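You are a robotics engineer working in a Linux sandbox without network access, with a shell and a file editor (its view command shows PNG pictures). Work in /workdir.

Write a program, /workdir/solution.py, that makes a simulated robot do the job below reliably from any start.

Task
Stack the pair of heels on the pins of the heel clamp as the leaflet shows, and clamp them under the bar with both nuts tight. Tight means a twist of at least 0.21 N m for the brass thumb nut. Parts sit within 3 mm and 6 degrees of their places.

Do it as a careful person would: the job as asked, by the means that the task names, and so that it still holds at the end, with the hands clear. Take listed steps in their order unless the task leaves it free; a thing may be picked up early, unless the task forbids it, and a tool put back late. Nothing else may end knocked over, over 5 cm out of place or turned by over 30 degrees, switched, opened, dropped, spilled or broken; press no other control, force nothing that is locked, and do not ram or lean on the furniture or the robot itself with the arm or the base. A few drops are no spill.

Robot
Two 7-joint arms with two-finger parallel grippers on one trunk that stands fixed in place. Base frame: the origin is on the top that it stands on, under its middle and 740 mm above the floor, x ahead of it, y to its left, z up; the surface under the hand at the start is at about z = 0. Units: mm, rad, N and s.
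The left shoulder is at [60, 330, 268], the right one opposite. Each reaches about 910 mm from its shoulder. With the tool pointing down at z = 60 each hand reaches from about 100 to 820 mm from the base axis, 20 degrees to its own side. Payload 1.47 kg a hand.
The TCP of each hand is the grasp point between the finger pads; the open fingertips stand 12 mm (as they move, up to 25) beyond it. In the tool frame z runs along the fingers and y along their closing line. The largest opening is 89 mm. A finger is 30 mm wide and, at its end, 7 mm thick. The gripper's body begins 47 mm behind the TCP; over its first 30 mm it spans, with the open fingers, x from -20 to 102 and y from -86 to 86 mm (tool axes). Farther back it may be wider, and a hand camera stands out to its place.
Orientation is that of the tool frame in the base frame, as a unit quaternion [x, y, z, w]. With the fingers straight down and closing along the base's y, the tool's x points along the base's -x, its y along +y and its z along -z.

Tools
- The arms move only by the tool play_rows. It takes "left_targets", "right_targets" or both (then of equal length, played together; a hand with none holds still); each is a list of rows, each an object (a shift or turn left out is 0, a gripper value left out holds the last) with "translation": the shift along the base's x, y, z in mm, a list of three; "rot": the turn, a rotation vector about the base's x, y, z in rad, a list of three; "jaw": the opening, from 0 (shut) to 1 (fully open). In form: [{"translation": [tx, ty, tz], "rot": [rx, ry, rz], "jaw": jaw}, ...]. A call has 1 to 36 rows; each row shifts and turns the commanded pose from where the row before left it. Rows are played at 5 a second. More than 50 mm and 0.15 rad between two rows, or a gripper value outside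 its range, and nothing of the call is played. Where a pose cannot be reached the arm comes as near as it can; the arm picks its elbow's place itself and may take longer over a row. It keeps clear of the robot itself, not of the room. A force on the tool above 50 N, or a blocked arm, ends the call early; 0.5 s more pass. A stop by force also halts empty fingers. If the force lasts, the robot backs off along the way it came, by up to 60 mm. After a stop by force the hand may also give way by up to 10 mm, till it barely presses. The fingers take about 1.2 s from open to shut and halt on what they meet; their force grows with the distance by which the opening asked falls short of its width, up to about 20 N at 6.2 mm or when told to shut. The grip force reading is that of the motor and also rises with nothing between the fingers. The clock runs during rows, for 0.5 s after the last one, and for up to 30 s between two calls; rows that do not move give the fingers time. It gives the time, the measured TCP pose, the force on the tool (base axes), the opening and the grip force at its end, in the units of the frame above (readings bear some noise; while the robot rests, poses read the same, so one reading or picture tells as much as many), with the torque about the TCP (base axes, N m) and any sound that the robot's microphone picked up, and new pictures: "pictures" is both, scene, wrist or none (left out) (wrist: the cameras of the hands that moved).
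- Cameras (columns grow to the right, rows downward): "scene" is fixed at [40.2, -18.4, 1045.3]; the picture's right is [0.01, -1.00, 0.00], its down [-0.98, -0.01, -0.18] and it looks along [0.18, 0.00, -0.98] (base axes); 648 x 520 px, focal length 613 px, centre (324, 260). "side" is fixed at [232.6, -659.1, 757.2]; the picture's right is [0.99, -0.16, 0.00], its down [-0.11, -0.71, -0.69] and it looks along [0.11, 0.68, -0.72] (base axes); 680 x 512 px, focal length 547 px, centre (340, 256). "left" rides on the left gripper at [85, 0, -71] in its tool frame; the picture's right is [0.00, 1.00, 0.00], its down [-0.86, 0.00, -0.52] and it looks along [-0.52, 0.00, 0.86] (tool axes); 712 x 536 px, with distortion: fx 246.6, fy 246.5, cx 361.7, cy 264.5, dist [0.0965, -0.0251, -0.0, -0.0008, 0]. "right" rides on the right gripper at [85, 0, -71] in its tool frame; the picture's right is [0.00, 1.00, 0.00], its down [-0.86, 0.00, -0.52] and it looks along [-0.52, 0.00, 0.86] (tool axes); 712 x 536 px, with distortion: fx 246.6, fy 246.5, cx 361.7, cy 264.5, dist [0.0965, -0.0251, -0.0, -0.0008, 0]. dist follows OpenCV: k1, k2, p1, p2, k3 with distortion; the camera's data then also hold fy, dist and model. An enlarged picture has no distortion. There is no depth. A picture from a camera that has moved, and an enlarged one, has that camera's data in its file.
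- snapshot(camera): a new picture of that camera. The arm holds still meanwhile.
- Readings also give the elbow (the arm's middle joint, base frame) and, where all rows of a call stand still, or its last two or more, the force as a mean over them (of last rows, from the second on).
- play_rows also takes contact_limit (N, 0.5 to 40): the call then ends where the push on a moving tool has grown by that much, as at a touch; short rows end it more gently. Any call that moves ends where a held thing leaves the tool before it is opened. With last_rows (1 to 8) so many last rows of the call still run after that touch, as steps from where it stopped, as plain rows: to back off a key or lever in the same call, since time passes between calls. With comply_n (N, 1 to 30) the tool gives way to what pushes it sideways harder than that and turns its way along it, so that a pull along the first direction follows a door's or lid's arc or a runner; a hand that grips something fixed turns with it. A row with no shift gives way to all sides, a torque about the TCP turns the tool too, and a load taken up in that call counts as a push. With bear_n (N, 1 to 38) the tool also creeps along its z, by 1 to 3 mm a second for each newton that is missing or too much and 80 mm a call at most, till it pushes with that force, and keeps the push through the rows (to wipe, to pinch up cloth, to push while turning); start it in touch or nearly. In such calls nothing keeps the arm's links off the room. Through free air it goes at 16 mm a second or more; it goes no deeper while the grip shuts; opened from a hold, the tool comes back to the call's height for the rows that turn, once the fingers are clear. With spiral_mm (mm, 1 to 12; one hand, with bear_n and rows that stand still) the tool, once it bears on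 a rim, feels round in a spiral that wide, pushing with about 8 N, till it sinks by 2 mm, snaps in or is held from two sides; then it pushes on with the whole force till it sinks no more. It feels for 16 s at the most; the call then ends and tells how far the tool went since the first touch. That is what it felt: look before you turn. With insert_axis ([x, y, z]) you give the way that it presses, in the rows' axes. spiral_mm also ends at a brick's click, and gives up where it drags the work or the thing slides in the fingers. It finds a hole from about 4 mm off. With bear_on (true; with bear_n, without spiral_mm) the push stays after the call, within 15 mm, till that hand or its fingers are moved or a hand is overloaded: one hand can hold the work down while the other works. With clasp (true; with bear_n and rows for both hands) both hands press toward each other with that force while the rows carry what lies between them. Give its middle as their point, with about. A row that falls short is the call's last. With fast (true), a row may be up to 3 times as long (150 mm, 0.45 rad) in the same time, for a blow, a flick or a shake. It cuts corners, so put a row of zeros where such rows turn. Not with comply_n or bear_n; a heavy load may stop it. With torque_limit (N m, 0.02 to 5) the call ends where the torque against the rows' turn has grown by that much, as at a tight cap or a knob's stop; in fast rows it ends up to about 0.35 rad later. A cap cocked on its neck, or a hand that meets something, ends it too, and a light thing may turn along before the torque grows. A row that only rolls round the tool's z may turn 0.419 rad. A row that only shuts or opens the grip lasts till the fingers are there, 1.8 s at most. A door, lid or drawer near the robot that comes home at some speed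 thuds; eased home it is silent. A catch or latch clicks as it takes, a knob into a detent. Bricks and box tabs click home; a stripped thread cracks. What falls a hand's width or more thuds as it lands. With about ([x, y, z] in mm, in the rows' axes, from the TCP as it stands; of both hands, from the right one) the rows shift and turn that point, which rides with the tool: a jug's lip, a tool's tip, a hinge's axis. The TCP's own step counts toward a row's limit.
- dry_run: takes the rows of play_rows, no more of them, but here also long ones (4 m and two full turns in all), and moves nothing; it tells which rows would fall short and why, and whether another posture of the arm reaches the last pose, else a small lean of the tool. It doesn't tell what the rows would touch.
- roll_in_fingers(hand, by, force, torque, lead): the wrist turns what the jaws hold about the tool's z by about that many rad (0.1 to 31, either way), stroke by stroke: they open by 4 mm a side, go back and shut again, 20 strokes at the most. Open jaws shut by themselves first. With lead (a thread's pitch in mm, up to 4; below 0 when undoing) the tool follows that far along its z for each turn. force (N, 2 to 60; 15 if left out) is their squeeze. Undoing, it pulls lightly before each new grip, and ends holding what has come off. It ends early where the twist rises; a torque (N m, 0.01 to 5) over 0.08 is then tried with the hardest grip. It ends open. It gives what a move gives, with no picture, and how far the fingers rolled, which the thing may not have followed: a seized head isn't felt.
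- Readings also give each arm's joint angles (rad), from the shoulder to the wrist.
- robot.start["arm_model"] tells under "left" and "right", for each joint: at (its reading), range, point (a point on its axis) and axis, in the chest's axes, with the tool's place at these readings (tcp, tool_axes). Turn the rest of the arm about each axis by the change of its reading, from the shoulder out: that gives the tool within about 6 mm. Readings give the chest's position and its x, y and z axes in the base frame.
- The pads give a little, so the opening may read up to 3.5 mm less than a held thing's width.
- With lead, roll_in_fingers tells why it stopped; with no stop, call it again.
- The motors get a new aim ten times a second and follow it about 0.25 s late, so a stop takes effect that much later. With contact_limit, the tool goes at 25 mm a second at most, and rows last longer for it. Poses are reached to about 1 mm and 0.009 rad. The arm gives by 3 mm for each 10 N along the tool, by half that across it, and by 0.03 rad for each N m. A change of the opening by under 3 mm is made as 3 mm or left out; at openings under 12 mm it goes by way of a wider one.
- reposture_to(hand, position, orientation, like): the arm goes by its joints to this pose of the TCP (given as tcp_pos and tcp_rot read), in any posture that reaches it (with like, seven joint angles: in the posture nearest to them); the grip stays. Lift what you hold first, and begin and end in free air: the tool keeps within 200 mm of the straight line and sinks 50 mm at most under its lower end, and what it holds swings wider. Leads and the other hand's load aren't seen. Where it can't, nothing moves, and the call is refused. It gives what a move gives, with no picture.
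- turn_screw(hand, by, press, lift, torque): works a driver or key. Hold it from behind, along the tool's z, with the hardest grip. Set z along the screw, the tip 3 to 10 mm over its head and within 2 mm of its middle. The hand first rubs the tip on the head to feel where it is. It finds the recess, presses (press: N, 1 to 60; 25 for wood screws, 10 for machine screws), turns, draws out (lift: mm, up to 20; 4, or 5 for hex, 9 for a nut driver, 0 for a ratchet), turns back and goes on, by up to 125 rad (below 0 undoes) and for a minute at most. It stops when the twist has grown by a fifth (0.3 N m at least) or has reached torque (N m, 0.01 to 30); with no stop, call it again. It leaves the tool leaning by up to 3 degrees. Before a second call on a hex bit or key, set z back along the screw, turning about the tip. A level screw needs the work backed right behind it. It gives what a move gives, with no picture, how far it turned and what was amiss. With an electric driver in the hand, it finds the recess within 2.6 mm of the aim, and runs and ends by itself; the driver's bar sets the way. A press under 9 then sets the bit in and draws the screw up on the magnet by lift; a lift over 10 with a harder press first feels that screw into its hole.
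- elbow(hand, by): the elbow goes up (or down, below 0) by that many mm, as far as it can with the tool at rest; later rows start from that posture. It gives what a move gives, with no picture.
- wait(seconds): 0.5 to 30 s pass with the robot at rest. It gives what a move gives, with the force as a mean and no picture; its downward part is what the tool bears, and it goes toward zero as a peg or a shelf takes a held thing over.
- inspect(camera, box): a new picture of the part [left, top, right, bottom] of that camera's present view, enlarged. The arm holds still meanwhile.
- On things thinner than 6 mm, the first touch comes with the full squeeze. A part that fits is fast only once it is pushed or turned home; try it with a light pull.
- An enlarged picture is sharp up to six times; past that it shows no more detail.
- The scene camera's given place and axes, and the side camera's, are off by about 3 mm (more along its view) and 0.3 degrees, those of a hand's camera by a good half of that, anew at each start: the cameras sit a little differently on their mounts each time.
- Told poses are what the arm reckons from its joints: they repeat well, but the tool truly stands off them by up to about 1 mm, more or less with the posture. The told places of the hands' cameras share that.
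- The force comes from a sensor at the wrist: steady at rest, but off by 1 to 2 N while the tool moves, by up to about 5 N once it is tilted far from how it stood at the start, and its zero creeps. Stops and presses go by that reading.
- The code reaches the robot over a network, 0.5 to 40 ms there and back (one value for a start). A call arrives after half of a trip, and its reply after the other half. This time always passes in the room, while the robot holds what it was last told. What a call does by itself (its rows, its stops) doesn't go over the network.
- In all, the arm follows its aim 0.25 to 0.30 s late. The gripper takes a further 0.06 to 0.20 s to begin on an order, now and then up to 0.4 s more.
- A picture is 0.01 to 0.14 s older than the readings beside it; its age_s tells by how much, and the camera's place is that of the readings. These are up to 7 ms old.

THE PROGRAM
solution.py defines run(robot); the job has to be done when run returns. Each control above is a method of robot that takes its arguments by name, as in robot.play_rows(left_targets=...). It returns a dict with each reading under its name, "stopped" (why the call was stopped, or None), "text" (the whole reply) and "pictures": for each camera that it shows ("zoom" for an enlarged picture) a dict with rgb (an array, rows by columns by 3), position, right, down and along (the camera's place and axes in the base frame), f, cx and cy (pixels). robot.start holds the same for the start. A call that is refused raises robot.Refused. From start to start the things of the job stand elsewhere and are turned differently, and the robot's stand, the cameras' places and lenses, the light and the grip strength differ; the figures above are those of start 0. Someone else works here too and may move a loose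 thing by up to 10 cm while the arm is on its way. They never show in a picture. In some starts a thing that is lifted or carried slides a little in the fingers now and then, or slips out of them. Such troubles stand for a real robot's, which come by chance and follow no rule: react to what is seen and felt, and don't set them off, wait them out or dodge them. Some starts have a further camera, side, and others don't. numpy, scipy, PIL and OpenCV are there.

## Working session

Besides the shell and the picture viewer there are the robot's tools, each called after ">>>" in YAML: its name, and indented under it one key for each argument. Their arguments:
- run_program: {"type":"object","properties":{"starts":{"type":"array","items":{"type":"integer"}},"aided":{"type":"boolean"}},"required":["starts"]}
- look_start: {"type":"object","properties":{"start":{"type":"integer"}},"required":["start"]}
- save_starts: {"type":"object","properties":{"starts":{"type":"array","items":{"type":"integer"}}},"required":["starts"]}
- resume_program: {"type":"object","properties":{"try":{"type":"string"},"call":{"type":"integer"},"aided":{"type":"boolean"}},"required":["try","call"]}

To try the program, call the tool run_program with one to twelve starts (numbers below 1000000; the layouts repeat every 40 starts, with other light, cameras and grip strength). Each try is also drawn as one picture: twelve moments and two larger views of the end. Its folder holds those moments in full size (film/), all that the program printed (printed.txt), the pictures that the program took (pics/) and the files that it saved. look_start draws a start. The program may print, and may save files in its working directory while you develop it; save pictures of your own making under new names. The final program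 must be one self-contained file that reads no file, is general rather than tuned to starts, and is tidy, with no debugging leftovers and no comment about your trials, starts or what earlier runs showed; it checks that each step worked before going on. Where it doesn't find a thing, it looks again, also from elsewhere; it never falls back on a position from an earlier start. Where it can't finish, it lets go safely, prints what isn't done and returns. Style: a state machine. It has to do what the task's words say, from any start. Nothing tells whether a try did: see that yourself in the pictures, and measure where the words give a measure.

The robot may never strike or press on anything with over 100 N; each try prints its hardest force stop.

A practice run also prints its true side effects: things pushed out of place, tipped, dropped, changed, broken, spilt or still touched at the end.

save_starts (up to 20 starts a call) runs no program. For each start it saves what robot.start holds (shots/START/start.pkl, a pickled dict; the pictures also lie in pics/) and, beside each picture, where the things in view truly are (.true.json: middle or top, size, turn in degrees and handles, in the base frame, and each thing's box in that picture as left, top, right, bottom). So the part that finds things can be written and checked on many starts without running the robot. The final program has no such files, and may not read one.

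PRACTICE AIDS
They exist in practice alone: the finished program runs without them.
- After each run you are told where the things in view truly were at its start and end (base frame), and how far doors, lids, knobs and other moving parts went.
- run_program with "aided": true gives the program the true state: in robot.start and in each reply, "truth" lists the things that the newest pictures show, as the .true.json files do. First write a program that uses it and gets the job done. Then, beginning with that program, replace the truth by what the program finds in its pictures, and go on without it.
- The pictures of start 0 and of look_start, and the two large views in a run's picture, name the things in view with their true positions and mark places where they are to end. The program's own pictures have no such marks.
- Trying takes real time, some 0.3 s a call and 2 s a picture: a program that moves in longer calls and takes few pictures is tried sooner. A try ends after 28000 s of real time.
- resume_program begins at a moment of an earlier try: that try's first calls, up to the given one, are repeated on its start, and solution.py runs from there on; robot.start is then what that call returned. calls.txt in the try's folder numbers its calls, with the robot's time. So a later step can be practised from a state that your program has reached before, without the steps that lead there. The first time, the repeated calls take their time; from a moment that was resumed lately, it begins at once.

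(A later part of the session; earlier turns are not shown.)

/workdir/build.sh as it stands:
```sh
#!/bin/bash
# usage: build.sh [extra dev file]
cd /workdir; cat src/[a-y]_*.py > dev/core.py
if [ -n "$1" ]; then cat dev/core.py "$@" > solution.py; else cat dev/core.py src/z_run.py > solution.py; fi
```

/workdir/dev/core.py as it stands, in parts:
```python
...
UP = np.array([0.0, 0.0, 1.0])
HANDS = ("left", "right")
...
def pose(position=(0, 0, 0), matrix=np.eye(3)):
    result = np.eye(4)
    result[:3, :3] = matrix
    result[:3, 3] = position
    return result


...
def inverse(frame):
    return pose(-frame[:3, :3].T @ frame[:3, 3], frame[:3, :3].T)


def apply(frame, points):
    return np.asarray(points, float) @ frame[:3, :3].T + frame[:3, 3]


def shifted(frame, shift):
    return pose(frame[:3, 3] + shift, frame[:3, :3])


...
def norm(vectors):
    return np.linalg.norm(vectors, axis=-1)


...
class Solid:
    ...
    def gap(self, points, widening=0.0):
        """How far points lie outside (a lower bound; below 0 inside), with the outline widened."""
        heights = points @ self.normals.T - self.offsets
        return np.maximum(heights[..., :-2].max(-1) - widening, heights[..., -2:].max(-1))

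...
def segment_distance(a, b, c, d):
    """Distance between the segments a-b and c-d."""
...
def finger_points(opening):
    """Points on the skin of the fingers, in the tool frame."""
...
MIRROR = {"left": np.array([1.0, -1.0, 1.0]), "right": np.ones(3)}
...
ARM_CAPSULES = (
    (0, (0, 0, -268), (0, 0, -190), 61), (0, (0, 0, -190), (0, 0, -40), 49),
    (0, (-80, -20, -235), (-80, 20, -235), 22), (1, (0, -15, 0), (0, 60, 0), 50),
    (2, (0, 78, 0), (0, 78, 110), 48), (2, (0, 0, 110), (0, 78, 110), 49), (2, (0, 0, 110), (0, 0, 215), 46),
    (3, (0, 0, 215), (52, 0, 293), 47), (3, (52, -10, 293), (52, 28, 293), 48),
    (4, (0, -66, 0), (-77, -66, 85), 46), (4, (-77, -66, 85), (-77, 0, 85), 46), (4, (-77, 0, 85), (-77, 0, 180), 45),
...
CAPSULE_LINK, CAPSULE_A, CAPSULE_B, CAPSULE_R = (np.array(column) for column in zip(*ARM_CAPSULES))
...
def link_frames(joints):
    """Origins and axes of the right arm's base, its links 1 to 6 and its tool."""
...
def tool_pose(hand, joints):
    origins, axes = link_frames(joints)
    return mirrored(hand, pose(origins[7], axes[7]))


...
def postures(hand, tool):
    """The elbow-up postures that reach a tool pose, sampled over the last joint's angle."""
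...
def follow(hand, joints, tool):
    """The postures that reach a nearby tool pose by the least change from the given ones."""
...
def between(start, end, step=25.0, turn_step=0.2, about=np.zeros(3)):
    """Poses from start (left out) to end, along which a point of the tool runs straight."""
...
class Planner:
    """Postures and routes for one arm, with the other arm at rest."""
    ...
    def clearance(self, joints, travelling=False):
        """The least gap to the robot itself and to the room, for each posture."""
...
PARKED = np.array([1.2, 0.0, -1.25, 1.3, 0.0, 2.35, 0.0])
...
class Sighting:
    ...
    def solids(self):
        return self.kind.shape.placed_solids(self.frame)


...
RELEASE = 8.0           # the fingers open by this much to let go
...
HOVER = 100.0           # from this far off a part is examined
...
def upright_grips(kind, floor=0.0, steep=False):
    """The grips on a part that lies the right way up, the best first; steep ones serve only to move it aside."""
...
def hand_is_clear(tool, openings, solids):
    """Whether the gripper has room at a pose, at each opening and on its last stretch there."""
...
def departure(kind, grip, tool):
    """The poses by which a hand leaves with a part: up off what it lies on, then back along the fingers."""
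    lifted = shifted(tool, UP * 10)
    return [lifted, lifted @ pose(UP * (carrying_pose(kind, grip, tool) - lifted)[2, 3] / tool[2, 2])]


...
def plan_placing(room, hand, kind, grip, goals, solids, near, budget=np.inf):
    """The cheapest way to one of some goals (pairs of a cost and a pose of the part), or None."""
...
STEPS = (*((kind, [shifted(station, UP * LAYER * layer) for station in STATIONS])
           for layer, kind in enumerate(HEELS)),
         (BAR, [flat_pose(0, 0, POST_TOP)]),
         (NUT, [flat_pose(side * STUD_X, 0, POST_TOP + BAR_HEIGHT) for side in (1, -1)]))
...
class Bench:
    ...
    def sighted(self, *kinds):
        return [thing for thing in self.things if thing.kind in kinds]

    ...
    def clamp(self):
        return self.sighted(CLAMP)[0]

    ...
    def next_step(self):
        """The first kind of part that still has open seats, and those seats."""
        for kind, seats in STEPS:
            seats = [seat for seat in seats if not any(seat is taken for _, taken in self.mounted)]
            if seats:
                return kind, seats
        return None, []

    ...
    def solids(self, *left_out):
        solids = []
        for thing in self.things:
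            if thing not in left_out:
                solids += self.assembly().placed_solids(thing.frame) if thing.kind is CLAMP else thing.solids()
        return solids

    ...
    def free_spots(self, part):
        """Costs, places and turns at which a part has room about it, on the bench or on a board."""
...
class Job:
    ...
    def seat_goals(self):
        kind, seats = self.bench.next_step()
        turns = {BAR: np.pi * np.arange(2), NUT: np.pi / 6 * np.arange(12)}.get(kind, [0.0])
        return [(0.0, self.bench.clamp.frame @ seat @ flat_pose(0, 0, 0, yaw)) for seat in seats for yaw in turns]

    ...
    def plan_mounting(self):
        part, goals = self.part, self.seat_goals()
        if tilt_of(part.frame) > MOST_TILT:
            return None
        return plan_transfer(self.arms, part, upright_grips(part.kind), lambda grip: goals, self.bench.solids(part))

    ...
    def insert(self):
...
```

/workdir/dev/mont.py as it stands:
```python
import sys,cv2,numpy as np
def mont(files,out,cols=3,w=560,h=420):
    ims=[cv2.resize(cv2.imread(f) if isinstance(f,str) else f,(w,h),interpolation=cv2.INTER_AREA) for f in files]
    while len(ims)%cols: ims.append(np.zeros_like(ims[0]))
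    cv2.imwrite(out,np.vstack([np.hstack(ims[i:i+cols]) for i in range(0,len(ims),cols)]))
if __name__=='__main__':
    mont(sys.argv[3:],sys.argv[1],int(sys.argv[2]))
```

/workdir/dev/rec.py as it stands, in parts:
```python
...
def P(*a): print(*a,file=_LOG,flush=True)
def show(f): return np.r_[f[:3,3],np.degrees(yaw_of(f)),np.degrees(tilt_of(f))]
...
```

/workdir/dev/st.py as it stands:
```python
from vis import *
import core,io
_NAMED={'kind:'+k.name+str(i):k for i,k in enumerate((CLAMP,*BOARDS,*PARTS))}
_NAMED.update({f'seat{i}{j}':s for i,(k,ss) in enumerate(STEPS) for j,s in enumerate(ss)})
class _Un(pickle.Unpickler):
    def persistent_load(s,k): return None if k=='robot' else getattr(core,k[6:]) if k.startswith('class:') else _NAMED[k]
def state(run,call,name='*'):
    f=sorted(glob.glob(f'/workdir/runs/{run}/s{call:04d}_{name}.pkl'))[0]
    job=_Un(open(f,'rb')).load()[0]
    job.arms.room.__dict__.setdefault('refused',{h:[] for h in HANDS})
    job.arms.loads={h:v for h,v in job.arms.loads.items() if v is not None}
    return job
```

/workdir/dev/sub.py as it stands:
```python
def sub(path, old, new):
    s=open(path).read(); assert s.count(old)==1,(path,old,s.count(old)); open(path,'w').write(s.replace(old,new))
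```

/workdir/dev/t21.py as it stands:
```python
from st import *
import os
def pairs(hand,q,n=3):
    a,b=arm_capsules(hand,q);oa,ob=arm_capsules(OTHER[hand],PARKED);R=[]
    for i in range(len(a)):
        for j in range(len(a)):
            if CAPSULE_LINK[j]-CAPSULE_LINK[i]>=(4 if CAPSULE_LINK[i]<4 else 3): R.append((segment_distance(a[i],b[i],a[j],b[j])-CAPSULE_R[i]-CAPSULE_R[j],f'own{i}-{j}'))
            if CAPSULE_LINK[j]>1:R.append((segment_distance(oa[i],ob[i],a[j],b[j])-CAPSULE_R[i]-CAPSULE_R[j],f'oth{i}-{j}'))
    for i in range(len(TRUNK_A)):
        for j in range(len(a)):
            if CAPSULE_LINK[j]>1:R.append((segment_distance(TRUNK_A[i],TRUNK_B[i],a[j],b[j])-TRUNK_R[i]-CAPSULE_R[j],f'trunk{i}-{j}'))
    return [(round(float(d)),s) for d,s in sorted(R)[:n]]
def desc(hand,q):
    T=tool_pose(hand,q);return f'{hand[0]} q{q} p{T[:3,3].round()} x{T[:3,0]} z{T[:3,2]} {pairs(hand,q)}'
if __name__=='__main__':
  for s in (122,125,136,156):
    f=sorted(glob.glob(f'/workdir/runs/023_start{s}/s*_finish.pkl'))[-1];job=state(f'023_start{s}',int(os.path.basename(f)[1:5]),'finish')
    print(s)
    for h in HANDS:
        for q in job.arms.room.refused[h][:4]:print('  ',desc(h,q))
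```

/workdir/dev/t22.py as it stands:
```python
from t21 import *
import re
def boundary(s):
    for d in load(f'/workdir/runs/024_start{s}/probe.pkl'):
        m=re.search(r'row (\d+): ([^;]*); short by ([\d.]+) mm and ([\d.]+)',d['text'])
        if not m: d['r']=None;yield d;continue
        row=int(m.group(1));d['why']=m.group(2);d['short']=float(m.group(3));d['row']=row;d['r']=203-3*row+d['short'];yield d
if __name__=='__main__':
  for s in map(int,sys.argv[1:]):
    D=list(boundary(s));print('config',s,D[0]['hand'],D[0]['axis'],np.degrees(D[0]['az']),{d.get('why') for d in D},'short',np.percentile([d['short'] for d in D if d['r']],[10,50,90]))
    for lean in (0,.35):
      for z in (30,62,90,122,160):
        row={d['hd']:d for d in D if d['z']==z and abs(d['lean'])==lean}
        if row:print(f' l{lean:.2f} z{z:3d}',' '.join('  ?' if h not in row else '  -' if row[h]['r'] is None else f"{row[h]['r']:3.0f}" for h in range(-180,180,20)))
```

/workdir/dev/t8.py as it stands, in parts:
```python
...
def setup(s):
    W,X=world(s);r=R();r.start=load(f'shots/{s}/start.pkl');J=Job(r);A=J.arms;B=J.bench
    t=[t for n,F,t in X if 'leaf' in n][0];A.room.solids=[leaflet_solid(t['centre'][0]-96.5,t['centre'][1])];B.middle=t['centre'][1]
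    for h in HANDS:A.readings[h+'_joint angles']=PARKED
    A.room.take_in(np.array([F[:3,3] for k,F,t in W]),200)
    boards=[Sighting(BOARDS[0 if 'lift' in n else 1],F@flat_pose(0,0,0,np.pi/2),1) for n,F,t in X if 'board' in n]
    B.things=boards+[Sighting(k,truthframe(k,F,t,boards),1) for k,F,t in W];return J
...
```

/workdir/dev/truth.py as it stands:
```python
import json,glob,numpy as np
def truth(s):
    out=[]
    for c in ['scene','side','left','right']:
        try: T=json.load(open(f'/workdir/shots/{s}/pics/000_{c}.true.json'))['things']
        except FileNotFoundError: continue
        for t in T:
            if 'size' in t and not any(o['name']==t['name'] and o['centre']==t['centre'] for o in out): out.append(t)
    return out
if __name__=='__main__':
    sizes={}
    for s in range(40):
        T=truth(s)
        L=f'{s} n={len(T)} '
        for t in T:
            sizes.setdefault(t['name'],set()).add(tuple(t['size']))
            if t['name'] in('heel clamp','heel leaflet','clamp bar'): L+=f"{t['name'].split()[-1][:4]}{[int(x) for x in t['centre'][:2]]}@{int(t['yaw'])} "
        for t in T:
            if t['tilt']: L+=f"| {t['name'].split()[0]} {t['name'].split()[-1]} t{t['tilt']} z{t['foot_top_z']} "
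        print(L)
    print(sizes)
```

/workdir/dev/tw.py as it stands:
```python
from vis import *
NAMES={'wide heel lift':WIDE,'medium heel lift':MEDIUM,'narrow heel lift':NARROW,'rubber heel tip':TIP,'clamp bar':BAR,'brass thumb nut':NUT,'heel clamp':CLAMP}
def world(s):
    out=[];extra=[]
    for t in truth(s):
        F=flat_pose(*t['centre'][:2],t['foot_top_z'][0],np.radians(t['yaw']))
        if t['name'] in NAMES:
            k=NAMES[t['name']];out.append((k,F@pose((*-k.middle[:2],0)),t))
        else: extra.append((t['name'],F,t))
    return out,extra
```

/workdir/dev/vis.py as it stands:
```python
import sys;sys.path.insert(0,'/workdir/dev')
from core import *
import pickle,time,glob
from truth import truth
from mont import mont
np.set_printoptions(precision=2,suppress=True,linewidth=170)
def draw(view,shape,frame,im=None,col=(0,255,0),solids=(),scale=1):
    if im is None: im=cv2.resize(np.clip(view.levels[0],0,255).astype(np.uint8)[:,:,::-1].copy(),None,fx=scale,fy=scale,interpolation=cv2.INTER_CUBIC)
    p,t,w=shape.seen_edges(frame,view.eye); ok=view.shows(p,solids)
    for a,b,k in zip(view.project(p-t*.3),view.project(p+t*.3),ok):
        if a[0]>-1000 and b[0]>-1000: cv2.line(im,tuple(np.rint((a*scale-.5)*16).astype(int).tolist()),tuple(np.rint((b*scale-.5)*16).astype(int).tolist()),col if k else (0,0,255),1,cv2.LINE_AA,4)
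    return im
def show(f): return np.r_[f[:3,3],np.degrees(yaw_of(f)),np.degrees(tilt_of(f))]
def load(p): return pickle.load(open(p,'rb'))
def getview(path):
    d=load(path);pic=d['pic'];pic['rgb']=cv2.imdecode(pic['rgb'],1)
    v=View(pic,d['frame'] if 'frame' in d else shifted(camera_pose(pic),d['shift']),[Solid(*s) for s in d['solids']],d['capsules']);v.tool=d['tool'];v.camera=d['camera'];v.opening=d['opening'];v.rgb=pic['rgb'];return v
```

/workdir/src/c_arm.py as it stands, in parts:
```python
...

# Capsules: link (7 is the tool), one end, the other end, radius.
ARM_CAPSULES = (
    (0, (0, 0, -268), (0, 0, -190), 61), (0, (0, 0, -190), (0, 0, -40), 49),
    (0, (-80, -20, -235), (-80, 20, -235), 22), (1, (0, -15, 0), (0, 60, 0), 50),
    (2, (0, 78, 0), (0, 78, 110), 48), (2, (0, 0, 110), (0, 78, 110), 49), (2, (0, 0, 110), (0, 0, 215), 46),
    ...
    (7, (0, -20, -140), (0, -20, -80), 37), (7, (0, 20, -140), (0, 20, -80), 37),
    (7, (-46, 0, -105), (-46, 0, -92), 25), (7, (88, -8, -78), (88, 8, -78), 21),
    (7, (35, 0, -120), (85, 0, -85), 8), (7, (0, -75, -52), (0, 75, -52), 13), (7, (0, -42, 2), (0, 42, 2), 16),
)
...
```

```bash
cd /workdir/dev && cat > t23.py <<'E'
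from t22 import *
B=[]
for s in range(6):
    for d in boundary(s):
        if d['r'] is None or 'meet' not in d['why'] or d['row']<3 or d['short']>7:continue
        q=d['joints'][None]
        for T in between(tool_pose(d['hand'],d['joints']),d['poses'][0])+d['poses'][:d['row']:4]:q,ok=follow(d['hand'],q,T)
        T=shifted(d['poses'][d['row']-1],np.array([np.cos(d['az']),np.sin(d['az']),0])*d['short']);q,ok=follow(d['hand'],q,T)
        d['q']=q[0];d['s']=s;d['T']=T;d['pairs']=pairs(d['hand'],q[0],2);B.append(d)
pickle.dump(B,open('/tmp/B.pkl','wb'))
from collections import defaultdict
G=defaultdict(list)
for d in B:G[d['pairs'][0][1].replace('oth','').replace('own','')].append(d['pairs'][0][0])
for k,v in sorted(G.items()):print(k,len(v),np.percentile(v,[0,10,50,90,100]))
print(len(B));[print(i,c) for i,c in enumerate(ARM_CAPSULES) if i in (0,1,2,3) or i>15]
E
python3 t23.py
```

```text
0-19 20 [ 2.   3.9  8.  17.1 18. ]
0-20 19 [-5.   0.6 10.  16.  17. ]
0-22 123 [ 4.  6. 16. 20. 22.]
0-23 88 [ 8. 10. 21. 26. 27.]
1-19 50 [-1.   3.  14.5 22.  24. ]
1-20 111 [-1.  3. 12. 18. 24.]
1-22 84 [ 8. 10. 16. 20. 24.]
3-14 28 [-7.  -3.3  9.5 15.6 18. ]
3-16 3 [16.  16.6 19.  19.  19. ]
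3-17 2 [ 7.   7.7 10.5 13.3 14. ]
3-18 1 [5. 5. 5. 5. 5.]
3-19 14 [-4.  -0.7  4.  10.  13. ]
3-20 20 [-4.   0.8  8.5 14.2 24. ]
trunk0-23 2 [-4. -4. -4. -4. -4.]
trunk1-17 2 [-13.  -12.6 -11.   -9.4  -9. ]
trunk1-18 2 [-14.  -13.5 -11.5  -9.5  -9. ]
trunk1-20 1 [-27. -27. -27. -27. -27.]
trunk1-22 3 [-16.  -16.  -16.  -13.6 -13. ]
trunk2-17 8 [-27.  -24.9 -17.   -2.1   0. ]
trunk2-18 8 [-27.  -24.9 -17.5  -2.1   0. ]
trunk2-20 2 [-27.  -26.2 -23.  -19.8 -19. ]
trunk2-22 10 [-16.  -16.  -13.  -11.9 -11. ]
trunk3-20 3 [-15.  -14.8 -14.  -13.2 -13. ]
trunk3-8 2 [-18.  -15.4  -5.    5.4   8. ]
trunk3-9 15 [-23.  -20.2  -7.    8.6  13. ]
621
0 (0, (0, 0, -268), (0, 0, -190), 61)
1 (0, (0, 0, -190), (0, 0, -40), 49)
2 (0, (-80, -20, -235), (-80, 20, -235), 22)
3 (1, (0, -15, 0), (0, 60, 0), 50)
16 (6, (-76, 0, -25), (-76, 0, 97), 42)
17 (7, (0, -20, -140), (0, -20, -80), 37)
18 (7, (0, 20, -140), (0, 20, -80), 37)
19 (7, (-46, 0, -105), (-46, 0, -92), 25)
20 (7, (88, -8, -78), (88, 8, -78), 21)
21 (7, (35, 0, -120), (85, 0, -85), 8)
22 (7, (0, -75, -52), (0, 75, -52), 13)
23 (7, (0, -42, 2), (0, 42, 2), 16)
```

```bash
cd /workdir/dev && cat > t24.py <<'E'
from t22 import *
from scipy.optimize import least_squares
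B=[d for d in load('/tmp/B.pkl') if d['s']!=4]
Q=np.array([d['q'] for d in B]);O,AX=link_frames(Q);M=np.array([MIRROR[d['hand']] for d in B]);own=np.array([d['hand']=='right' for d in B])
QO=np.array([d['q'] if d['hand']=='right' else d['other'] for d in B]);O2,AX2=link_frames(QO)
P0=dict(t0=-190,r0=61,t1=-40,r1=49,a3=-15,b3=60,r3=50,y17=20,z17=-80,r17=37,x19=-46,za19=-105,zb19=-92,r19=25,x20=88,y20=8,z20=-78,r20=21,y22=75,z22=-52,r22=13,y23=42,z23=2,r23=16,r14=40,r16=42)
def model(p):
    col=[(0,(0,0,-268),(0,0,p['t0']),p['r0']),(0,(0,0,-190),(0,0,p['t1']),p['r1']),(1,(0,p['a3'],0),(0,p['b3'],0),p['r3'])]
    hand=[(6,(0,-20,0),(0,25,0),p['r14']),(6,(-76,0,-25),(-76,0,97),p['r16'])]+[(7,(0,s*p['y17'],-140),(0,s*p['y17'],p['z17']),p['r17']) for s in (1,-1)]+[(7,(p['x19'],0,p['za19']),(p['x19'],0,p['zb19']),p['r19']),(7,(p['x20'],-p['y20'],p['z20']),(p['x20'],p['y20'],p['z20']),p['r20']),(7,(0,-p['y22'],p['z22']),(0,p['y22'],p['z22']),p['r22']),(7,(0,-p['y23'],p['z23']),(0,p['y23'],p['z23']),p['r23'])]
    return col,hand
def gaps(p):
    col,hand=model(p);G=[]
    for l,a,b,r in col:
        A,Bb=(O2[:,l]+AX2[:,l]@np.array(e,float) for e in (a,b))
        for k,c,d,s in hand:
            C,D=((O[:,k]+AX[:,k]@np.array(e,float))*M for e in (c,d));G.append(segment_distance(A,Bb,C,D)-r-s)
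    return np.array(G)
K=list(P0);x0=np.array([P0[k] for k in K],float)
def res(x):
    g=gaps(dict(zip(K,x))).min(0)-4
    return np.r_[np.where(g>0,g,-np.sqrt(np.abs(g)+.25)+.5)*1.0,(x-x0)*.15]
r=least_squares(res,x0);p=dict(zip(K,r.x.round(1)));print({k:float(v) for k,v in p.items()})
G=gaps(p);g=G.min(0);w=G.argmin(0)
for k in np.unique(w):print(k//8,[14,16,17,18,19,20,22,23][k%8],(w==k).sum(),np.percentile(g[w==k],[0,10,50,90,100]))
E
python3 t24.py
```

```text
{'t0': -188.5, 'r0': 67.4, 't1': -76.8, 'r1': 56.1, 'a3': -8.2, 'b3': 60.0, 'r3': 52.0, 'y17': 20.0, 'z17': -80.0, 'r17': 37.0, 'x19': -32.7, 'za19': -106.1, 'zb19': -96.4, 'r19': 38.9, 'x20': 108.9, 'y20': 14.4, 'z20': -87.8, 'r20': 10.6, 'y22': 77.9, 'z22': -59.4, 'r22': 19.8, 'y23': 43.1, 'z23': -1.9, 'r23': 30.6, 'r14': 30.6, 'r16': 42.0}
0 19 12 [-3.08 -2.1  -0.25  4.96  4.96]
0 20 19 [-7.11 -2.71  0.87  4.19  4.53]
0 22 119 [-11.9   -6.98   2.41   5.19   7.01]
0 23 150 [-12.4   -6.44   0.57   5.36   7.02]
1 19 34 [-8.7  -5.7  -0.56  5.64  6.62]
1 20 98 [-10.69  -5.04   1.31   5.44   7.44]
1 22 105 [-6.84 -4.67  0.68  5.11  7.1 ]
1 23 2 [-5.68 -5.68 -5.68 -5.68 -5.68]
2 14 1 [3.46 3.46 3.46 3.46 3.46]
2 19 10 [-1.71  0.67  3.93  4.59  5.54]
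2 20 30 [-22.41  -7.7    0.16   5.65   6.65]
```

```bash
cd /workdir/dev && python3 t22.py 3 5 | grep -v 'l0.00 z\( 90\|1\)' && cat > t24.py <<'E'
from t22 import *
from scipy.optimize import least_squares
B=[d for d in load('/tmp/B.pkl') if d['s']!=4]
Q=np.array([d['q'] for d in B]);O,AX=link_frames(Q);M=np.array([MIRROR[d['hand']] for d in B]);own=np.array([d['hand']=='right' for d in B])
QO=np.array([d['q'] if d['hand']=='right' else d['other'] for d in B]);O2,AX2=link_frames(QO)
CI=[0,1,3];HI=[14,17,18,19,20,22,23]
x0=np.array([[*ARM_CAPSULES[i][1],*ARM_CAPSULES[i][2],ARM_CAPSULES[i][3]] for i in CI+HI],float)
def gaps(x):
    x=x.reshape(-1,7);G=[]
    for i,c in zip(CI,x):
        l=CAPSULE_LINK[i];A,Bb=(O2[:,l]+AX2[:,l]@e for e in (c[:3],c[3:6]))
        for j,h in zip(HI,x[len(CI):]):
            k=CAPSULE_LINK[j];C,D=((O[:,k]+AX[:,k]@e)*M for e in (h[:3],h[3:6]));G.append(segment_distance(A,Bb,C,D)-c[6]-h[6])
    return np.array(G)
def res(x):
    g=gaps(x).min(0)-4
    return np.r_[np.where(g>0,g,-np.sqrt(np.abs(g)+.25)+.5)*1.0,(x-x0.ravel())*.08]
r=least_squares(res,x0.ravel(),max_nfev=80)
for i,c in zip(CI+HI,r.x.reshape(-1,7)):print(i,c.round())
G=gaps(r.x);g=G.min(0);w=G.argmin(0)
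for k in np.unique(w):print(CI[k//len(HI)],HI[k%len(HI)],(w==k).sum(),np.percentile(g[w==k],[0,10,50,90,100]))
E
python3 t24.py
```

```text
config 3 right [  60. -330.    0.] -80.0 {None, "the arm would meet the robot's body", 'joint 2, 4 at its end (1 is at the shoulder)', 'joint 4 at its end (1 is at the shoulder)'} short [3.  3.5 5. ]
 l0.00 z 30 175 162 123 142 155 151 136 119 125 124 124 175 175 174 174 175 174 175
 l0.00 z 62 175 162 123 140 155 151 129 120 125 124 124 163 163 163 163 163 163 171
 l0.35 z 30 139 135 115 127 155 142 121 106   -   -   - 115 127 149 166 121 125 140
 l0.35 z 62 136 134 118 126 155 136 120 109   -   - 101 118 125 146 158 120 124 139
 l0.35 z 90 131 133 118 125 155 136 120 109   -   - 101 118 125 146 158 120 110 139
 l0.35 z122 137 137 119 122 152 136 119 103   -   -   - 113 122 142 152 119 115 133
config 5 left [  60. -330.    0.] 0.0 {None, "the arm would meet the robot's body", 'the arm would meet the other arm', 'the arm is stretched'} short [ 3.   5.  41.9]
 l0.00 z 30 182 176 133 149 167 167 149 125 131 129 131 125 149 167 167 149 131 172
 l0.00 z 62 182 176 131 140 158 159 141 125 131 129 131 125 139 158 160 141 125 172
 l0.35 z 30 146 145 127 136 260 265 266 258 239  98 103 121 136 158 173 265 260 239
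 l0.35 z 62 143 142 127 138 244 245 246 241 230  98 107 125 138 145 162 245 241 230
 l0.35 z 90 138 134 127 138 226 229 228 226 219   - 107 125 138 145 162 228 225 219
 l0.35 z122 143 139 115 126 206 206 207 206 205   -   - 112 126 144 157 207 206 205
0 [  10.   -2. -269.   17.   -1. -200.   61.]
1 [  13.   -7. -188.    4.    1.  -63.   56.]
3 [  7. -11.  -4. -19.  48.  14.  54.]
14 [ -8. -20.   1.  -4.  27.  15.  39.]
17 [  -0.  -20. -140.   -0.  -20.  -80.   37.]
18 [   2.   18. -140.   -3.   21.  -78.   36.]
19 [ -26.   -2. -103.  -27.   -2.  -88.   37.]
20 [102. -10. -83. 101.  11. -83.  11.]
22 [  0. -74. -66.   0.  73. -63.  18.]
23 [  0. -42.   7.   0.  42.   7.  21.]
0 18 2 [3.79 3.82 3.97 4.12 4.15]
0 19 3 [2.92 3.03 3.45 4.1  4.26]
0 22 58 [1.49 2.15 3.35 4.49 5.93]
0 23 114 [-2.9   0.85  3.31  4.69  6.66]
1 19 45 [-3.06 -1.03  1.86  4.93  6.51]
1 20 111 [-8.26 -1.61  2.66  4.77  6.44]
1 22 166 [-3.78 -0.09  2.87  4.98  6.56]
1 23 32 [1.49 1.77 3.23 4.35 5.96]
3 14 6 [-0.59  1.06  3.58  4.53  4.9 ]
3 18 1 [3.98 3.98 3.98 3.98 3.98]
3 19 13 [-1.82 -0.65  3.79  4.4   5.05]
3 20 25 [-1.2   0.63  3.71  4.74  5.28]
3 22 4 [0.52 0.69 2.46 4.49 4.78]
```

```bash
cd /workdir && cat dev/t13.py && python3 - <<'E'
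import sys;sys.path.insert(0,'dev')
from sub import sub
sub('src/c_arm.py','''# Capsules: link (7 is the tool), one end, the other end, radius.
ARM_CAPSULES = (
    (0, (0, 0, -268), (0, 0, -190), 61), (0, (0, 0, -190), (0, 0, -40), 49),
    (0, (-80, -20, -235), (-80, 20, -235), 22), (1, (0, -15, 0), (0, 60, 0), 50),''','''# Capsules, with the margins that the robot itself keeps: link (7 is the tool), one end, the other end, radius.
ARM_CAPSULES = (
    (0, (10, -1, -268), (17, -1, -200), 61), (0, (13, -6, -188), (4, 0, -63), 56),
    (0, (-80, -20, -235), (-80, 20, -235), 22), (1, (5, -11, -4), (-8, 55, 8), 54),''')
sub('src/c_arm.py','''    (7, (-46, 0, -105), (-46, 0, -92), 25), (7, (88, -8, -78), (88, 8, -78), 21),
    (7, (35, 0, -120), (85, 0, -85), 8), (7, (0, -75, -52), (0, 75, -52), 13), (7, (0, -42, 2), (0, 42, 2), 16),''',
'''    (7, (-27, 0, -103), (-27, 0, -88), 37), (7, (93, -6, -80), (93, 6, -80), 20),
    (7, (35, 0, -120), (85, 0, -85), 8), (7, (0, -74, -63), (0, 74, -63), 18), (7, (0, -42, 7), (0, 42, 7), 21),''')
E
./build.sh; cd dev; python3 t23.py | head -16
```

```text
from tw import *
import sys
class FA:
    def planner(s,h): return Planner(h,s.room,PARKED)
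for s in range(int(sys.argv[1]),40,2):
    W,X=world(s);A=FA();A.room=Room();t=[t for n,F,t in X if 'leaf' in n][0];A.room.solids=[leaflet_solid(t['centre'][0]-96.5,t['centre'][1])]
    A.room.take_in(np.array([F[:3,3] for k_,F,t in W]),200)
    C=[F for k_,F,t in W if k_ is CLAMP][0];C[2,3]=0
    L=f'{s} '
    t0=time.time()
    for seat in STEPS[-1][1]:
        L+=f'{(C@seat)[:2,3].round()} '
        for h in HANDS:
            k=plan_stroke(A,h,C@seat)
            L+=f'{h[0]}:'+(f'{np.degrees(k.angle):.0f}/g{k.grip.cost:.1f}/c{k.cost:.1f} ' if k else '- ')
    print(L,f'{time.time()-t0:.0f}s',flush=True)
0-20 5 [1.  1.  1.  1.6 2. ]
0-22 56 [1. 2. 3. 4. 5.]
0-23 92 [-3.  1.  4.  5.  7.]
1-19 55 [-5.  -2.   1.   4.6  6. ]
1-20 126 [-12.  -5.   0.   3.   5.]
1-22 162 [-5. -1.  2.  4.  6.]
1-23 32 [1. 2. 3. 4. 7.]
3-14 9 [-7.  -5.4 -3.   1.2  2. ]
3-18 1 [1. 1. 1. 1. 1.]
3-19 11 [-2. -2.  4.  5.  6.]
3-20 16 [-3.   0.   1.5  4.5  5. ]
3-22 2 [0.  0.5 2.5 4.5 5. ]
trunk0-23 10 [-14.  -12.2 -11.   -3.8  -2. ]
trunk1-20 1 [-23. -23. -23. -23. -23.]
trunk1-22 7 [-31.  -31.  -27.  -10.6  -7. ]
trunk2-17 3 [-24.  -20.2  -5.   -3.4  -3. ]
```

```bash
cd /workdir/dev && (python3 t13.py 0 > /tmp/s0.txt & python3 t13.py 1 > /tmp/s1.txt; wait); cat /tmp/s0.txt /tmp/s1.txt | sort -n | grep -v '^[0-9]* \[[^]]*\] [^[]*\(270\|225\|180\)/g0.0[^[]*\[[^]]*\] .*\(270\|225\|180\)/g0.0'
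```

```text
2 [ 389. -372.] l:90/g3.5/c6.1 r:270/g0.0/c0.8 [ 183. -332.] l:45/g1.2/c7.5 r:45/g2.2/c8.7  11s
4 [ 179. -183.] l:180/g0.0/c1.7 r:225/g0.0/c2.8 [ 215. -389.] l:45/g3.5/c10.1 r:135/g2.2/c4.2  18s
5 [ 350. -228.] l:270/g0.0/c2.3 r:270/g0.0/c0.8 [ 178. -348.] l:- r:45/g2.2/c8.8  11s
8 [  96. -195.] l:45/g0.0/c6.1 r:90/g2.2/c5.8 [ 304. -163.] l:270/g0.0/c0.8 r:270/g0.0/c0.8  16s
9 [ 399. -315.] l:90/g2.2/c6.1 r:270/g0.0/c1.5 [ 189. -307.] l:45/g1.2/c7.2 r:45/g2.2/c8.4  14s
13 [ 261. -202.] l:270/g0.0/c0.8 r:225/g0.0/c1.2 [ 183. -396.] l:- r:90/g0.0/c5.6  12s
14 [ 100. -206.] l:45/g1.2/c7.2 r:90/g3.5/c7.3 [ 308. -184.] l:270/g0.0/c0.8 r:270/g0.0/c0.9  15s
15 [ 160. -253.] l:45/g1.2/c7.1 r:45/g2.2/c8.4 [ 352. -167.] l:270/g0.0/c0.8 r:270/g0.0/c0.8  13s
16 [ 116. -211.] l:45/g1.2/c6.9 r:90/g2.2/c6.6 [ 326. -219.] l:270/g0.0/c1.3 r:270/g0.0/c0.9  14s
18 [260.  93.] l:270/g0.0/c0.8 r:270/g0.0/c0.8 [128. -71.] l:90/g0.0/c3.6 r:90/g0.0/c3.7  13s
19 [ 391. -214.] l:270/g0.0/c1.4 r:270/g0.0/c1.1 [ 181. -204.] l:135/g0.0/c2.2 r:90/g0.0/c3.9  14s
21 [272.  75.] l:270/g0.0/c0.8 r:270/g0.0/c0.8 [118. -69.] l:90/g1.2/c5.2 r:90/g1.2/c5.2  20s
26 [348.  47.] l:270/g0.0/c0.8 r:270/g0.0/c0.8 [144.  -1.] l:90/g0.0/c3.9 r:90/g0.0/c3.9  17s
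28 [ 393. -182.] l:270/g0.0/c1.2 r:270/g0.0/c1.2 [ 187. -226.] l:90/g0.0/c2.6 r:135/g2.2/c4.2  12s
33 [206. -89.] l:270/g0.0/c0.9 r:270/g0.0/c0.9 [ 216. -299.] l:90/g0.0/c3.1 r:135/g2.2/c4.8  13s
34 [ 171. -289.] l:45/g1.2/c7.5 r:45/g2.2/c8.7 [ 373. -343.] l:90/g2.2/c5.2 r:270/g0.0/c0.8  13s
35 [ 200. -396.] l:- r:90/g2.2/c4.9 [ 372. -276.] l:180/g2.2/c3.8 r:270/g0.0/c0.8  13s
39 [ 181. -425.] l:- r:90/g2.2/c5.2 [ 345. -293.] l:180/g1.2/c3.6 r:270/g0.0/c0.9  12s
```

```bash
cd /workdir/dev && (timeout 560 python3 t8.py 0 > /tmp/p0.txt & timeout 560 python3 t8.py 1 > /tmp/p1.txt; wait); cat /tmp/p0.txt /tmp/p1.txt | sort -n | grep 'NONE\|ASIDE' | sed 's/ [lr]0.[07]\/[0-9.]*\b/ ./g; s/  */ /g' | cut -c1-330; cat /tmp/p0.txt /tmp/p1.txt | wc -l
```

```text
0Traceback (most recent call last):
  File "/workdir/dev/t8.py", line 18, in <module>
    J=setup(s);B=J.bench;A=J.arms;L=f'{s}';t0=time.time()
  File "/workdir/dev/t8.py", line 10, in setup
    W,X=world(s);r=R();r.start=load(f'shots/{s}/start.pkl');J=Job(r);A=J.arms;B=J.bench
                               ~~~~^^^^^^^^^^^^^^^^^^^^^^^^
  File "/workdir/dev/vis.py", line 14, in load
    def load(p): return pickle.load(open(p,'rb'))
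                                    ~~~~^^^^^^^^
FileNotFoundError: [Errno 2] No such file or directory: 'shots/0/start.pkl'
Traceback (most recent call last):
  File "/workdir/dev/t8.py", line 18, in <module>
    J=setup(s);B=J.bench;A=J.arms;L=f'{s}';t0=time.time()
  File "/workdir/dev/t8.py", line 10, in setup
    W,X=world(s);r=R();r.start=load(f'shots/{s}/start.pkl');J=Job(r);A=J.arms;B=J.bench
                               ~~~~^^^^^^^^^^^^^^^^^^^^^^^^
  File "/workdir/dev/vis.py", line 14, in load
    def load(p): return pickle.load(open(p,'rb'))
                                    ~~~~^^^^^^^^
FileNotFoundError: [Errno 2] No such file or directory: 'shots/1/start.pkl'
```

```bash
cd /workdir && cat > dev/all8.sh <<'E'
cd /workdir; (timeout 570 python3 dev/t8.py 0 > /tmp/p0.txt & timeout 570 python3 dev/t8.py 1 > /tmp/p1.txt; wait); cat /tmp/p0.txt /tmp/p1.txt | sort -n | grep 'NONE\|ASIDE' | sed 's/ [lr]0.[07]\/[0-3].[0-9]\b/ ./g; s/  */ /g' | cut -c1-330; cat /tmp/p0.txt /tmp/p1.txt | wc -l
E
bash dev/all8.sh
```

```text
2 . l0.7/2.6ASIDE[ 165. -227.]>[299. 65. 0. -23. 0.] . . . . . . . . r1.2/1.4 r2.2/3.1 (50s)
4 . r0.0/0.7ASIDE[377. 36.]>[ 362. -207. 0. 153. 0.] l0.0/0.0ASIDE[ 360. -210.]>[ 362. -207. 0. 153. 0.] l0.0/0.0ASIDE[ 360. -210.]>[ 362. -207. 0. 153. 0.] l0.0/0.0ASIDE[ 360. -210.]>[ 362. -207. 0. 153. 0.] l0.0/0.0ASIDE[ 360. -210.]>[ 362. -207. 0. 153. 0.] l0.0/0.0ASIDE[ 360. -210.]>[ 362. -207. 0. 153. 0.] l0.0/0.0ASIDE[ 36
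6 . . . l1.5/1.9 . l5.7/7.7ASIDE[174. 419.]>[ 299. 405. 8. -123. 0.] . l2.2/3.7 . . r1.2/1.6 . (22s)
7 . . . . . . . . r5.5/6.1ASIDE[ 373. -325.]>[ 300. -370. 0. 2. 0.] . . . (14s)
8 . . . . . . r0.9/4.0 . . . r0.5/0.9ASIDE[ 343. -397.]>[ 340. -395. 4. -122. 0.] . (25s)
9 . r0.9/2.5 . . . r3.7/4.5 r4.5/5.8 . . . NONE(thumb nut[ 444. -592. 14.]) (15s)
10 . l3.7/4.9ASIDE[150. 26.]>[383. 110. 8. 95. 0.] . . . . . . . . . . (28s)
11 . . . . . . r0.9/1.9 r6.7/9.2ASIDE[ 156. -396.]>[ 280. -439. 8. 2. 0.] . . r1.2/2.5 . (29s)
13 . l0.0/0.8ASIDE[379. 38.]>[383. 11. 8. 113. 0.] l0.0/0.8ASIDE[380. 10.]>[383. 11. 8. 113. 0.] l0.0/0.8ASIDE[380. 10.]>[383. 11. 8. 113. 0.] l0.0/0.8ASIDE[380. 10.]>[383. 11. 8. 113. 0.] l0.0/0.8ASIDE[380. 10.]>[383. 11. 8. 113. 0.] l0.0/0.8ASIDE[380. 10.]>[383. 11. 8. 113. 0.] l0.0/0.8ASIDE[380. 10.]>[383. 11. 8. 113. 0.] l0.
14 . r3.7/6.5ASIDE[147. -1.]>[ 360. -294. 0. 6. 0.] . . . . . r1.5/2.6 l6.0/9.1ASIDE[ 160. -302.]>[ 300. 9. 8. -168. 0.] . . . . (64s)
16 . l5.7/8.2ASIDE[108. -23.]>[317. 72. 8. -97. 0.] . . . . l1.6/3.1 r1.5/4.7 . . . . (46s)
17 . r2.2/2.9ASIDE[161. 217.]>[322. 79. 0. 38. 0.] . . . . . . . . . . (18s)
19 . . . . . . r5.2/6.7 . . . NONE(thumb nut[ 401. -384. 14.]) (9s)
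22 . . . . . . . . . . NONE(thumb nut[ 432. -229. 12.]) (12s)
23 . . . . . . . . . . NONE(thumb nut[ 409. -156. 12.]) (9s)
25 r1.5/3.2 . . . . . r0.9/2.1 r6.7/11.5ASIDE[ 154. -409.]>[ 280. -430. 8. 3. 0.] . . . r1.2/2.0 (25s)
31 . . . . . . . . r1.5/2.1 . r0.5/4.8ASIDE[ 324. -240.]>[ 320. -273. 15. -3. 23.] . (15s)
37
```

```bash
cd /workdir && grep -A1 '^== examine.*wide' runs/01[23]_start4/log.txt | grep examine | cut -c1-150; cat > dev/t25.py <<'E'
from t8 import *
from t21 import pairs
for s in map(int,sys.argv[2:]):
    J=setup(s);B=J.bench;A=J.arms;layer=int(sys.argv[1]);kind,seats=STEPS[layer];print(s,show(B.clamp.frame))
    for k in range(layer):B.mounted+=[(STEPS[k][0],x) for x in STEPS[k][1]]
    seat=min(seats,key=lambda x:norm((B.clamp.frame@x)[:2,3]-(60,-330)));goal=B.clamp.frame@seat;print(' r',norm(goal[:2,3]-(60,-330)))
    for g in upright_grips(kind):
        tool=g.tool(goal);clear=hand_is_clear(tool,(g.width,g.width+RELEASE),B.solids());L=f'  g{g.cost:.1f} w{g.width:.0f} x{tool[:3,0]} p{tool[:3,3].round()} clear{int(clear)}'
        best=-99
        for h in HANDS:
            q=postures(h,tool)[::7]
            if len(q):
                c=Planner(h,A.room,PARKED).clearance(q);L+=f' {h[0]}{c.max():.0f}{pairs(h,q[c.argmax()],1)[0][1]}';best=max(best,c.max())
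        if best>-4:print(L)
E
python3 dev/t25.py 0 4 13
```

```text
runs/012_start4/log.txt:== examine c27 t41.9 cpu36 wide lift left grip0.0 cost1.7
runs/012_start4/log.txt:== examine c50 t80.7 cpu46 wide lift right grip4.5 cost7.6
4 [ 197. -286.    0.  100.    0.]
 r 144.6420644566761
  g0.7 w58 x[0.98 0.17 0.  ] p[ 207. -329.   37.] clear0 l17oth1-19 r17own1-19
  g1.6 w58 x[0.98 0.17 0.  ] p[ 214. -328.   37.] clear0 l24oth1-19 r24own1-19
  g1.6 w58 x[0.98 0.17 0.  ] p[ 200. -330.   37.] clear0 l10oth1-19 r10own1-19
  g2.2 w58 x[0.97 0.17 0.17] p[ 208. -329.   39.] clear0 l1oth3-16 r3own1-19
  g2.2 w58 x[ 0.97  0.17 -0.17] p[ 205. -329.   39.] clear0 l31oth1-19 r31own1-19
  g3.7 w58 x[-0.93 -0.16  0.34] p[ 207. -329.   40.] clear0 l3oth1-20 r3own1-20
  g3.7 w58 x[ 0.93  0.16 -0.34] p[ 207. -329.   40.] clear0 l43oth0-23 r43own0-23
  g4.5 w55 x[-0.15  0.86  0.48] p[ 202. -332.   41.] clear1 r-2own0-22
  g4.5 w55 x[ 0.15 -0.86 -0.48] p[ 202. -332.   41.] clear1 r-2own0-22
  g5.2 w58 x[-0.86 -0.15  0.48] p[ 209. -329.   40.] clear0 l21oth1-20 r21own1-20
  g5.2 w58 x[ 0.86  0.15 -0.48] p[ 209. -329.   40.] clear0 l26oth0-23 r26own0-23
13 [ 222. -299.    0.   68.    0.]
 r 145.84666896780524
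  g0.7 w58 x[ 0.93 -0.37  0.  ] p[ 207. -341.   37.] clear0 l19oth1-19 r19own1-19
  g1.6 w58 x[ 0.93 -0.37  0.  ] p[ 214. -343.   37.] clear0 l26oth1-19 r26own1-19
  g1.6 w58 x[ 0.93 -0.37  0.  ] p[ 201. -338.   37.] clear0 l13oth1-19 r13own1-19
  g2.2 w58 x[ 0.91 -0.37  0.17] p[ 209. -341.   39.] clear0 l4oth3-16 r6own1-19
  g2.2 w58 x[ 0.91 -0.37 -0.17] p[ 206. -340.   39.] clear0 l32oth1-19 r32own1-19
  g3.0 w55 x[ 0.35  0.87 -0.34] p[ 203. -338.   40.] clear1 l4oth0-22 r4own0-22
  g3.0 w55 x[-0.35 -0.87  0.34] p[ 203. -338.   40.] clear1 l4oth0-22 r4own0-22
  g3.7 w58 x[-0.87  0.35  0.34] p[ 208. -341.   40.] clear0 r6own1-20
  g3.7 w58 x[ 0.87 -0.35 -0.34] p[ 208. -341.   40.] clear0 r43own0-23
  g4.5 w55 x[ 0.33  0.81 -0.48] p[ 203. -336.   41.] clear1 l7oth0-23 r7own0-23
  g4.5 w55 x[-0.33 -0.81  0.48] p[ 203. -336.   41.] clear1 l7oth0-23 r7own0-23
  g5.2 w58 x[-0.81  0.33  0.48] p[ 209. -341.   40.] clear0 r23own1-20
  g5.2 w58 x[ 0.81 -0.33 -0.48] p[ 209. -341.   40.] clear0 r26own0-23
```

```bash
cd /workdir && cat > dev/t26.py <<'E'
from t8 import *
J=setup(4);B=J.bench;kind,seats=STEPS[0]
seat=min(seats,key=lambda x:norm((B.clamp.frame@x)[:2,3]-(60,-330)));goal=B.clamp.frame@seat
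for g in upright_grips(kind):
    tool=g.tool(goal)
    if g.width<57 or tool[0,0]<0:continue
    for op in (g.width,g.width+5,g.width+8):
        f=finger_points(op);f=np.vstack([f,f-12*UP]);P=apply(tool,f);G=np.array([s.gap(P,2.5) for s in B.solids()]);i,j=np.unravel_index(G.argmin(),G.shape)
        print(f'g{g.cost:.1f} op{op:.0f} gap{G.min():.1f} at{apply(inverse(B.clamp.frame),P[j])} f{f[j]}',end=' | ')
    print()
E
python3 dev/t26.py | cut -c1-260; cd dev; python3 - <<'E'
from vis import *
v=getview('/workdir/runs/023_start121/v089.pkl');print(v.opening)
E
ls /workdir/start0/pics
```

```text
g0.7 op58 gap1.7 at[-97.   -2.   51.5] f[  0.    53.   -14.77] | g0.7 op63 gap-0.6 at[-99.5   -2.    52.55] f[  0.    55.5  -15.81] | g0.7 op66 gap-2.0 at[-101.     -2.     53.25] f[  0.    57.   -16.51] | 
g1.6 op58 gap1.9 at[-97.   -2.5  51.5] f[ -6.5   53.   -14.77] | g1.6 op63 gap-0.4 at[-99.5   -2.5   52.55] f[ -6.5   55.5  -15.81] | g1.6 op66 gap-1.8 at[-101.     -2.5    53.25] f[ -6.5   57.   -16.51] | 
g1.6 op58 gap1.7 at[-97.   -1.5  51.5] f[  6.5   53.   -14.77] | g1.6 op63 gap-0.8 at[-99.5   -1.5   52.55] f[  6.5   55.5  -15.81] | g1.6 op66 gap-2.2 at[-101.     -1.5    53.25] f[  6.5   57.   -16.51] | 
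g2.2 op58 gap1.6 at[-97.     1.    65.01] f[  0.    53.   -26.77] | g2.2 op63 gap-0.9 at[-99.5   -0.86  54.21] f[  0.    55.5  -15.81] | g2.2 op66 gap-2.4 at[-101.     -0.74   54.9 ] f[  0.    57.   -16.51] | 
g2.2 op58 gap1.6 at[-97.     1.41  66.11] f[ -6.5   53.   -26.77] | g2.2 op63 gap-0.9 at[-99.5    1.23  67.14] f[ -6.5   55.5  -27.81] | g2.2 op66 gap-1.4 at[-101.      3.14   56.  ] f[ -6.5   57.   -16.51] | 
g3.7 op58 gap1.7 at[-97.     1.62  67.28] f[  6.5   53.   -26.77] | g3.7 op63 gap-0.6 at[-99.5   -2.14  56.99] f[  6.5   55.5  -15.81] | g3.7 op66 gap-2.0 at[-101.     -1.9    57.65] f[  6.5   57.   -16.51] | 
g3.7 op58 gap1.5 at[-97.     0.49  69.51] f[-13.    53.   -26.77] | g3.7 op63 gap-0.7 at[-99.5   -1.86  56.99] f[ -6.5   55.5  -15.81] | g3.7 op66 gap-2.0 at[-101.     -2.1    57.65] f[ -6.5   57.   -16.51] | 
g5.2 op58 gap1.6 at[-97.     1.34  56.44] f[  6.5   53.   -14.77] | g5.2 op63 gap-0.7 at[-99.5    1.84  57.36] f[  6.5   55.5  -15.81] | g5.2 op66 gap-1.9 at[-101.      2.18   57.98] f[  6.5   57.   -16.51] | 
g5.2 op58 gap1.5 at[-97.     0.37  59.56] f[-13.    53.   -14.77] | g5.2 op63 gap-1.0 at[-99.5   -0.14  60.48] f[-13.    55.5  -15.81] | g5.2 op66 gap-2.4 at[-101.     -0.47   61.09] f[-13.    57.   -16.51] | 
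38.5
000_left.json
000_left.png
000_right.json
000_right.png
000_scene.json
000_scene.png
000_side.json
000_side.png
```

```bash
cd /workdir && tail -12 runs/023_start154/log.txt | cut -c1-150; cat > dev/t27.py <<'E'
from st import *
import os
run=sys.argv[1]
f=sorted(glob.glob(f'/workdir/runs/{run}/s*_choose.pkl'))[-1];job=state(run,int(os.path.basename(f)[1:5]),'choose');b=job.bench;a=job.arms
print([(t.kind.name,show(t.frame).round(1).tolist(),round(t.score,2)) for t in b.things],a.room.solids[0].frame[:3,3])
kind=b.next_step()[0];job.part=part=b.sighted(kind)[0];sol=b.solids(part);goals=job.seat_goals()
for g in upright_grips(kind)[:14]:
    tool=g.tool(part.frame);m=next((gap for gap in (14, 10, 7) if hand_is_clear(tool, (g.width, g.width + gap), sol)), None)
    L=f'{g.cost:.1f} m{m}'
    for h in HANDS:
        r=Planner(h,a.room,PARKED).run([tool @ pose(-HOVER * UP), tool, *departure(part.kind, g, tool)])
        L+=f' {h[0]}'+('+' if r else '-')
        if r:
            q=plan_placing(a.room,h,kind,g,goals,sol,r.last);L+=f'c{q.cost:.1f}' if q else 'none'
    print('  ',L)
print(job.plan_mounting(),b.free_spots(part))
E
python3 dev/t27.py 023_start154 | cut -c1-700
```

```text
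   c206 t307.7 play r n5 d[ 0.    0.   51.49] r[0. 0. 0.]  -> [229.4, -304.7, 114.8] F[-0.2, 0.2, 0.0] T[-0.02, -0.02, 0.01] o56.1 g0.1 
== check c206 t307.7 cpu78 rubber tip 
   fit rubber tip v[81] [ 229.7  -304.5    38.44  165.1     0.13] sup0.91 seen0.71 moved[ 0.34  0.22 -0.23] 0.4
== choose c207 t307.7 cpu79 rubber tip 
== choose c207 t307.7 cpu79 rubber tip 
== give_up c207 t307.7 cpu81 bar 
== recover c207 t307.7 cpu81 bar 
== finish c207 t307.7 cpu81 bar 
   c208 t312.3 repo r   -> [473.0, -66.3, 236.0] F[-0.2, 0.5, -0.5] T[-0.02, 0.08, -0.02] o56.1 g0.0 
   c209 t314.5 repo r   -> [355.3, -59.6, 452.9] F[0.1, 0.0, -0.6] T[0.17, 0.18, 0.16] o56.1 g0.0 
   c210 t316.0 repo r   -> [379.6, -174.7, 422.4] F[0.1, -0.1, 0.0] T[0.05, 0.06, 0.12] o56.1 g0.0 
   c211 t317.4 repo r   -> [367.7, -345.4, 474.9] F[-0.3, -0.2, -0.2] T[0.08, -0.05, 0.03] o56.1 g0.0 
[('board', [294.9, -515.7, -1.9, 4.4, 0.3], np.float64(0.79)), ('bar', [298.9, -557.8, -3.1, 3.8, 2.6], np.float64(0.83)), ('thumb nut', [340.3, -475.8, 8.5, 4.3, 0.1], np.float64(0.85)), ('thumb nut', [384.6, -466.6, 8.8, -111.9, 0.1], np.float64(0.91)), ('clamp', [271.6, -315.6, 0.3, 164.9, 0.0], np.float64(0.82)), ('board', [296.4, -33.6, -1.7, 3.1, 0.1], np.float64(0.82))] [ 456. -360.    0.]
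   0.0 mNone l- r+c1.2
   0.0 mNone l- r+c1.3
   1.5 mNone l- r+c1.1
   1.5 mNone l- r+c0.8
   1.5 mNone l- r+c1.0
   1.5 mNone l- r+c1.9
   1.5 mNone l- r+c0.9
   1.5 mNone l- r+c1.1
   2.0 mNone l- r+c1.3
   2.0 mNone l- r+c1.9
   3.0 mNone l- r+c1.1
   3.0 mNone l- r+c0.7
   3.0 mNone l- r+c1.2
   3.0 mNone l- r+c0.7
None [(np.float64(0.25552547326079994), array([ 300., -660.,    0.]), 0), (np.float64(0.2890132041969572), array([ 380., -640.,    0.]), 0), (np.float64(0.3225104713219696), array([ 220., -660.,    0.]), 0), (np.float64(0.6334606798640277), array([ 360., -720.,    0.]), 0.8), (np.float64(0.6578785824573463), array([ 280., -740.,    0.]), 0.8), (np.float64(0.7180468443107362), array([ 200., -740.,    0.]), 0.8), (np.float64(0.6327617538377333), array([ 200., -700.,    0.]), -0.8), (np.float64(0.6535506882713269), array([ 380., -720.,    0.]), -0.8), (np.float64(0.6554918902860489), array([ 300., -740.,    0.]), -0.8), (np.float64(1.1379121017976364), array([ 380., -740.,    0.]), 1.6), (np.fl
```

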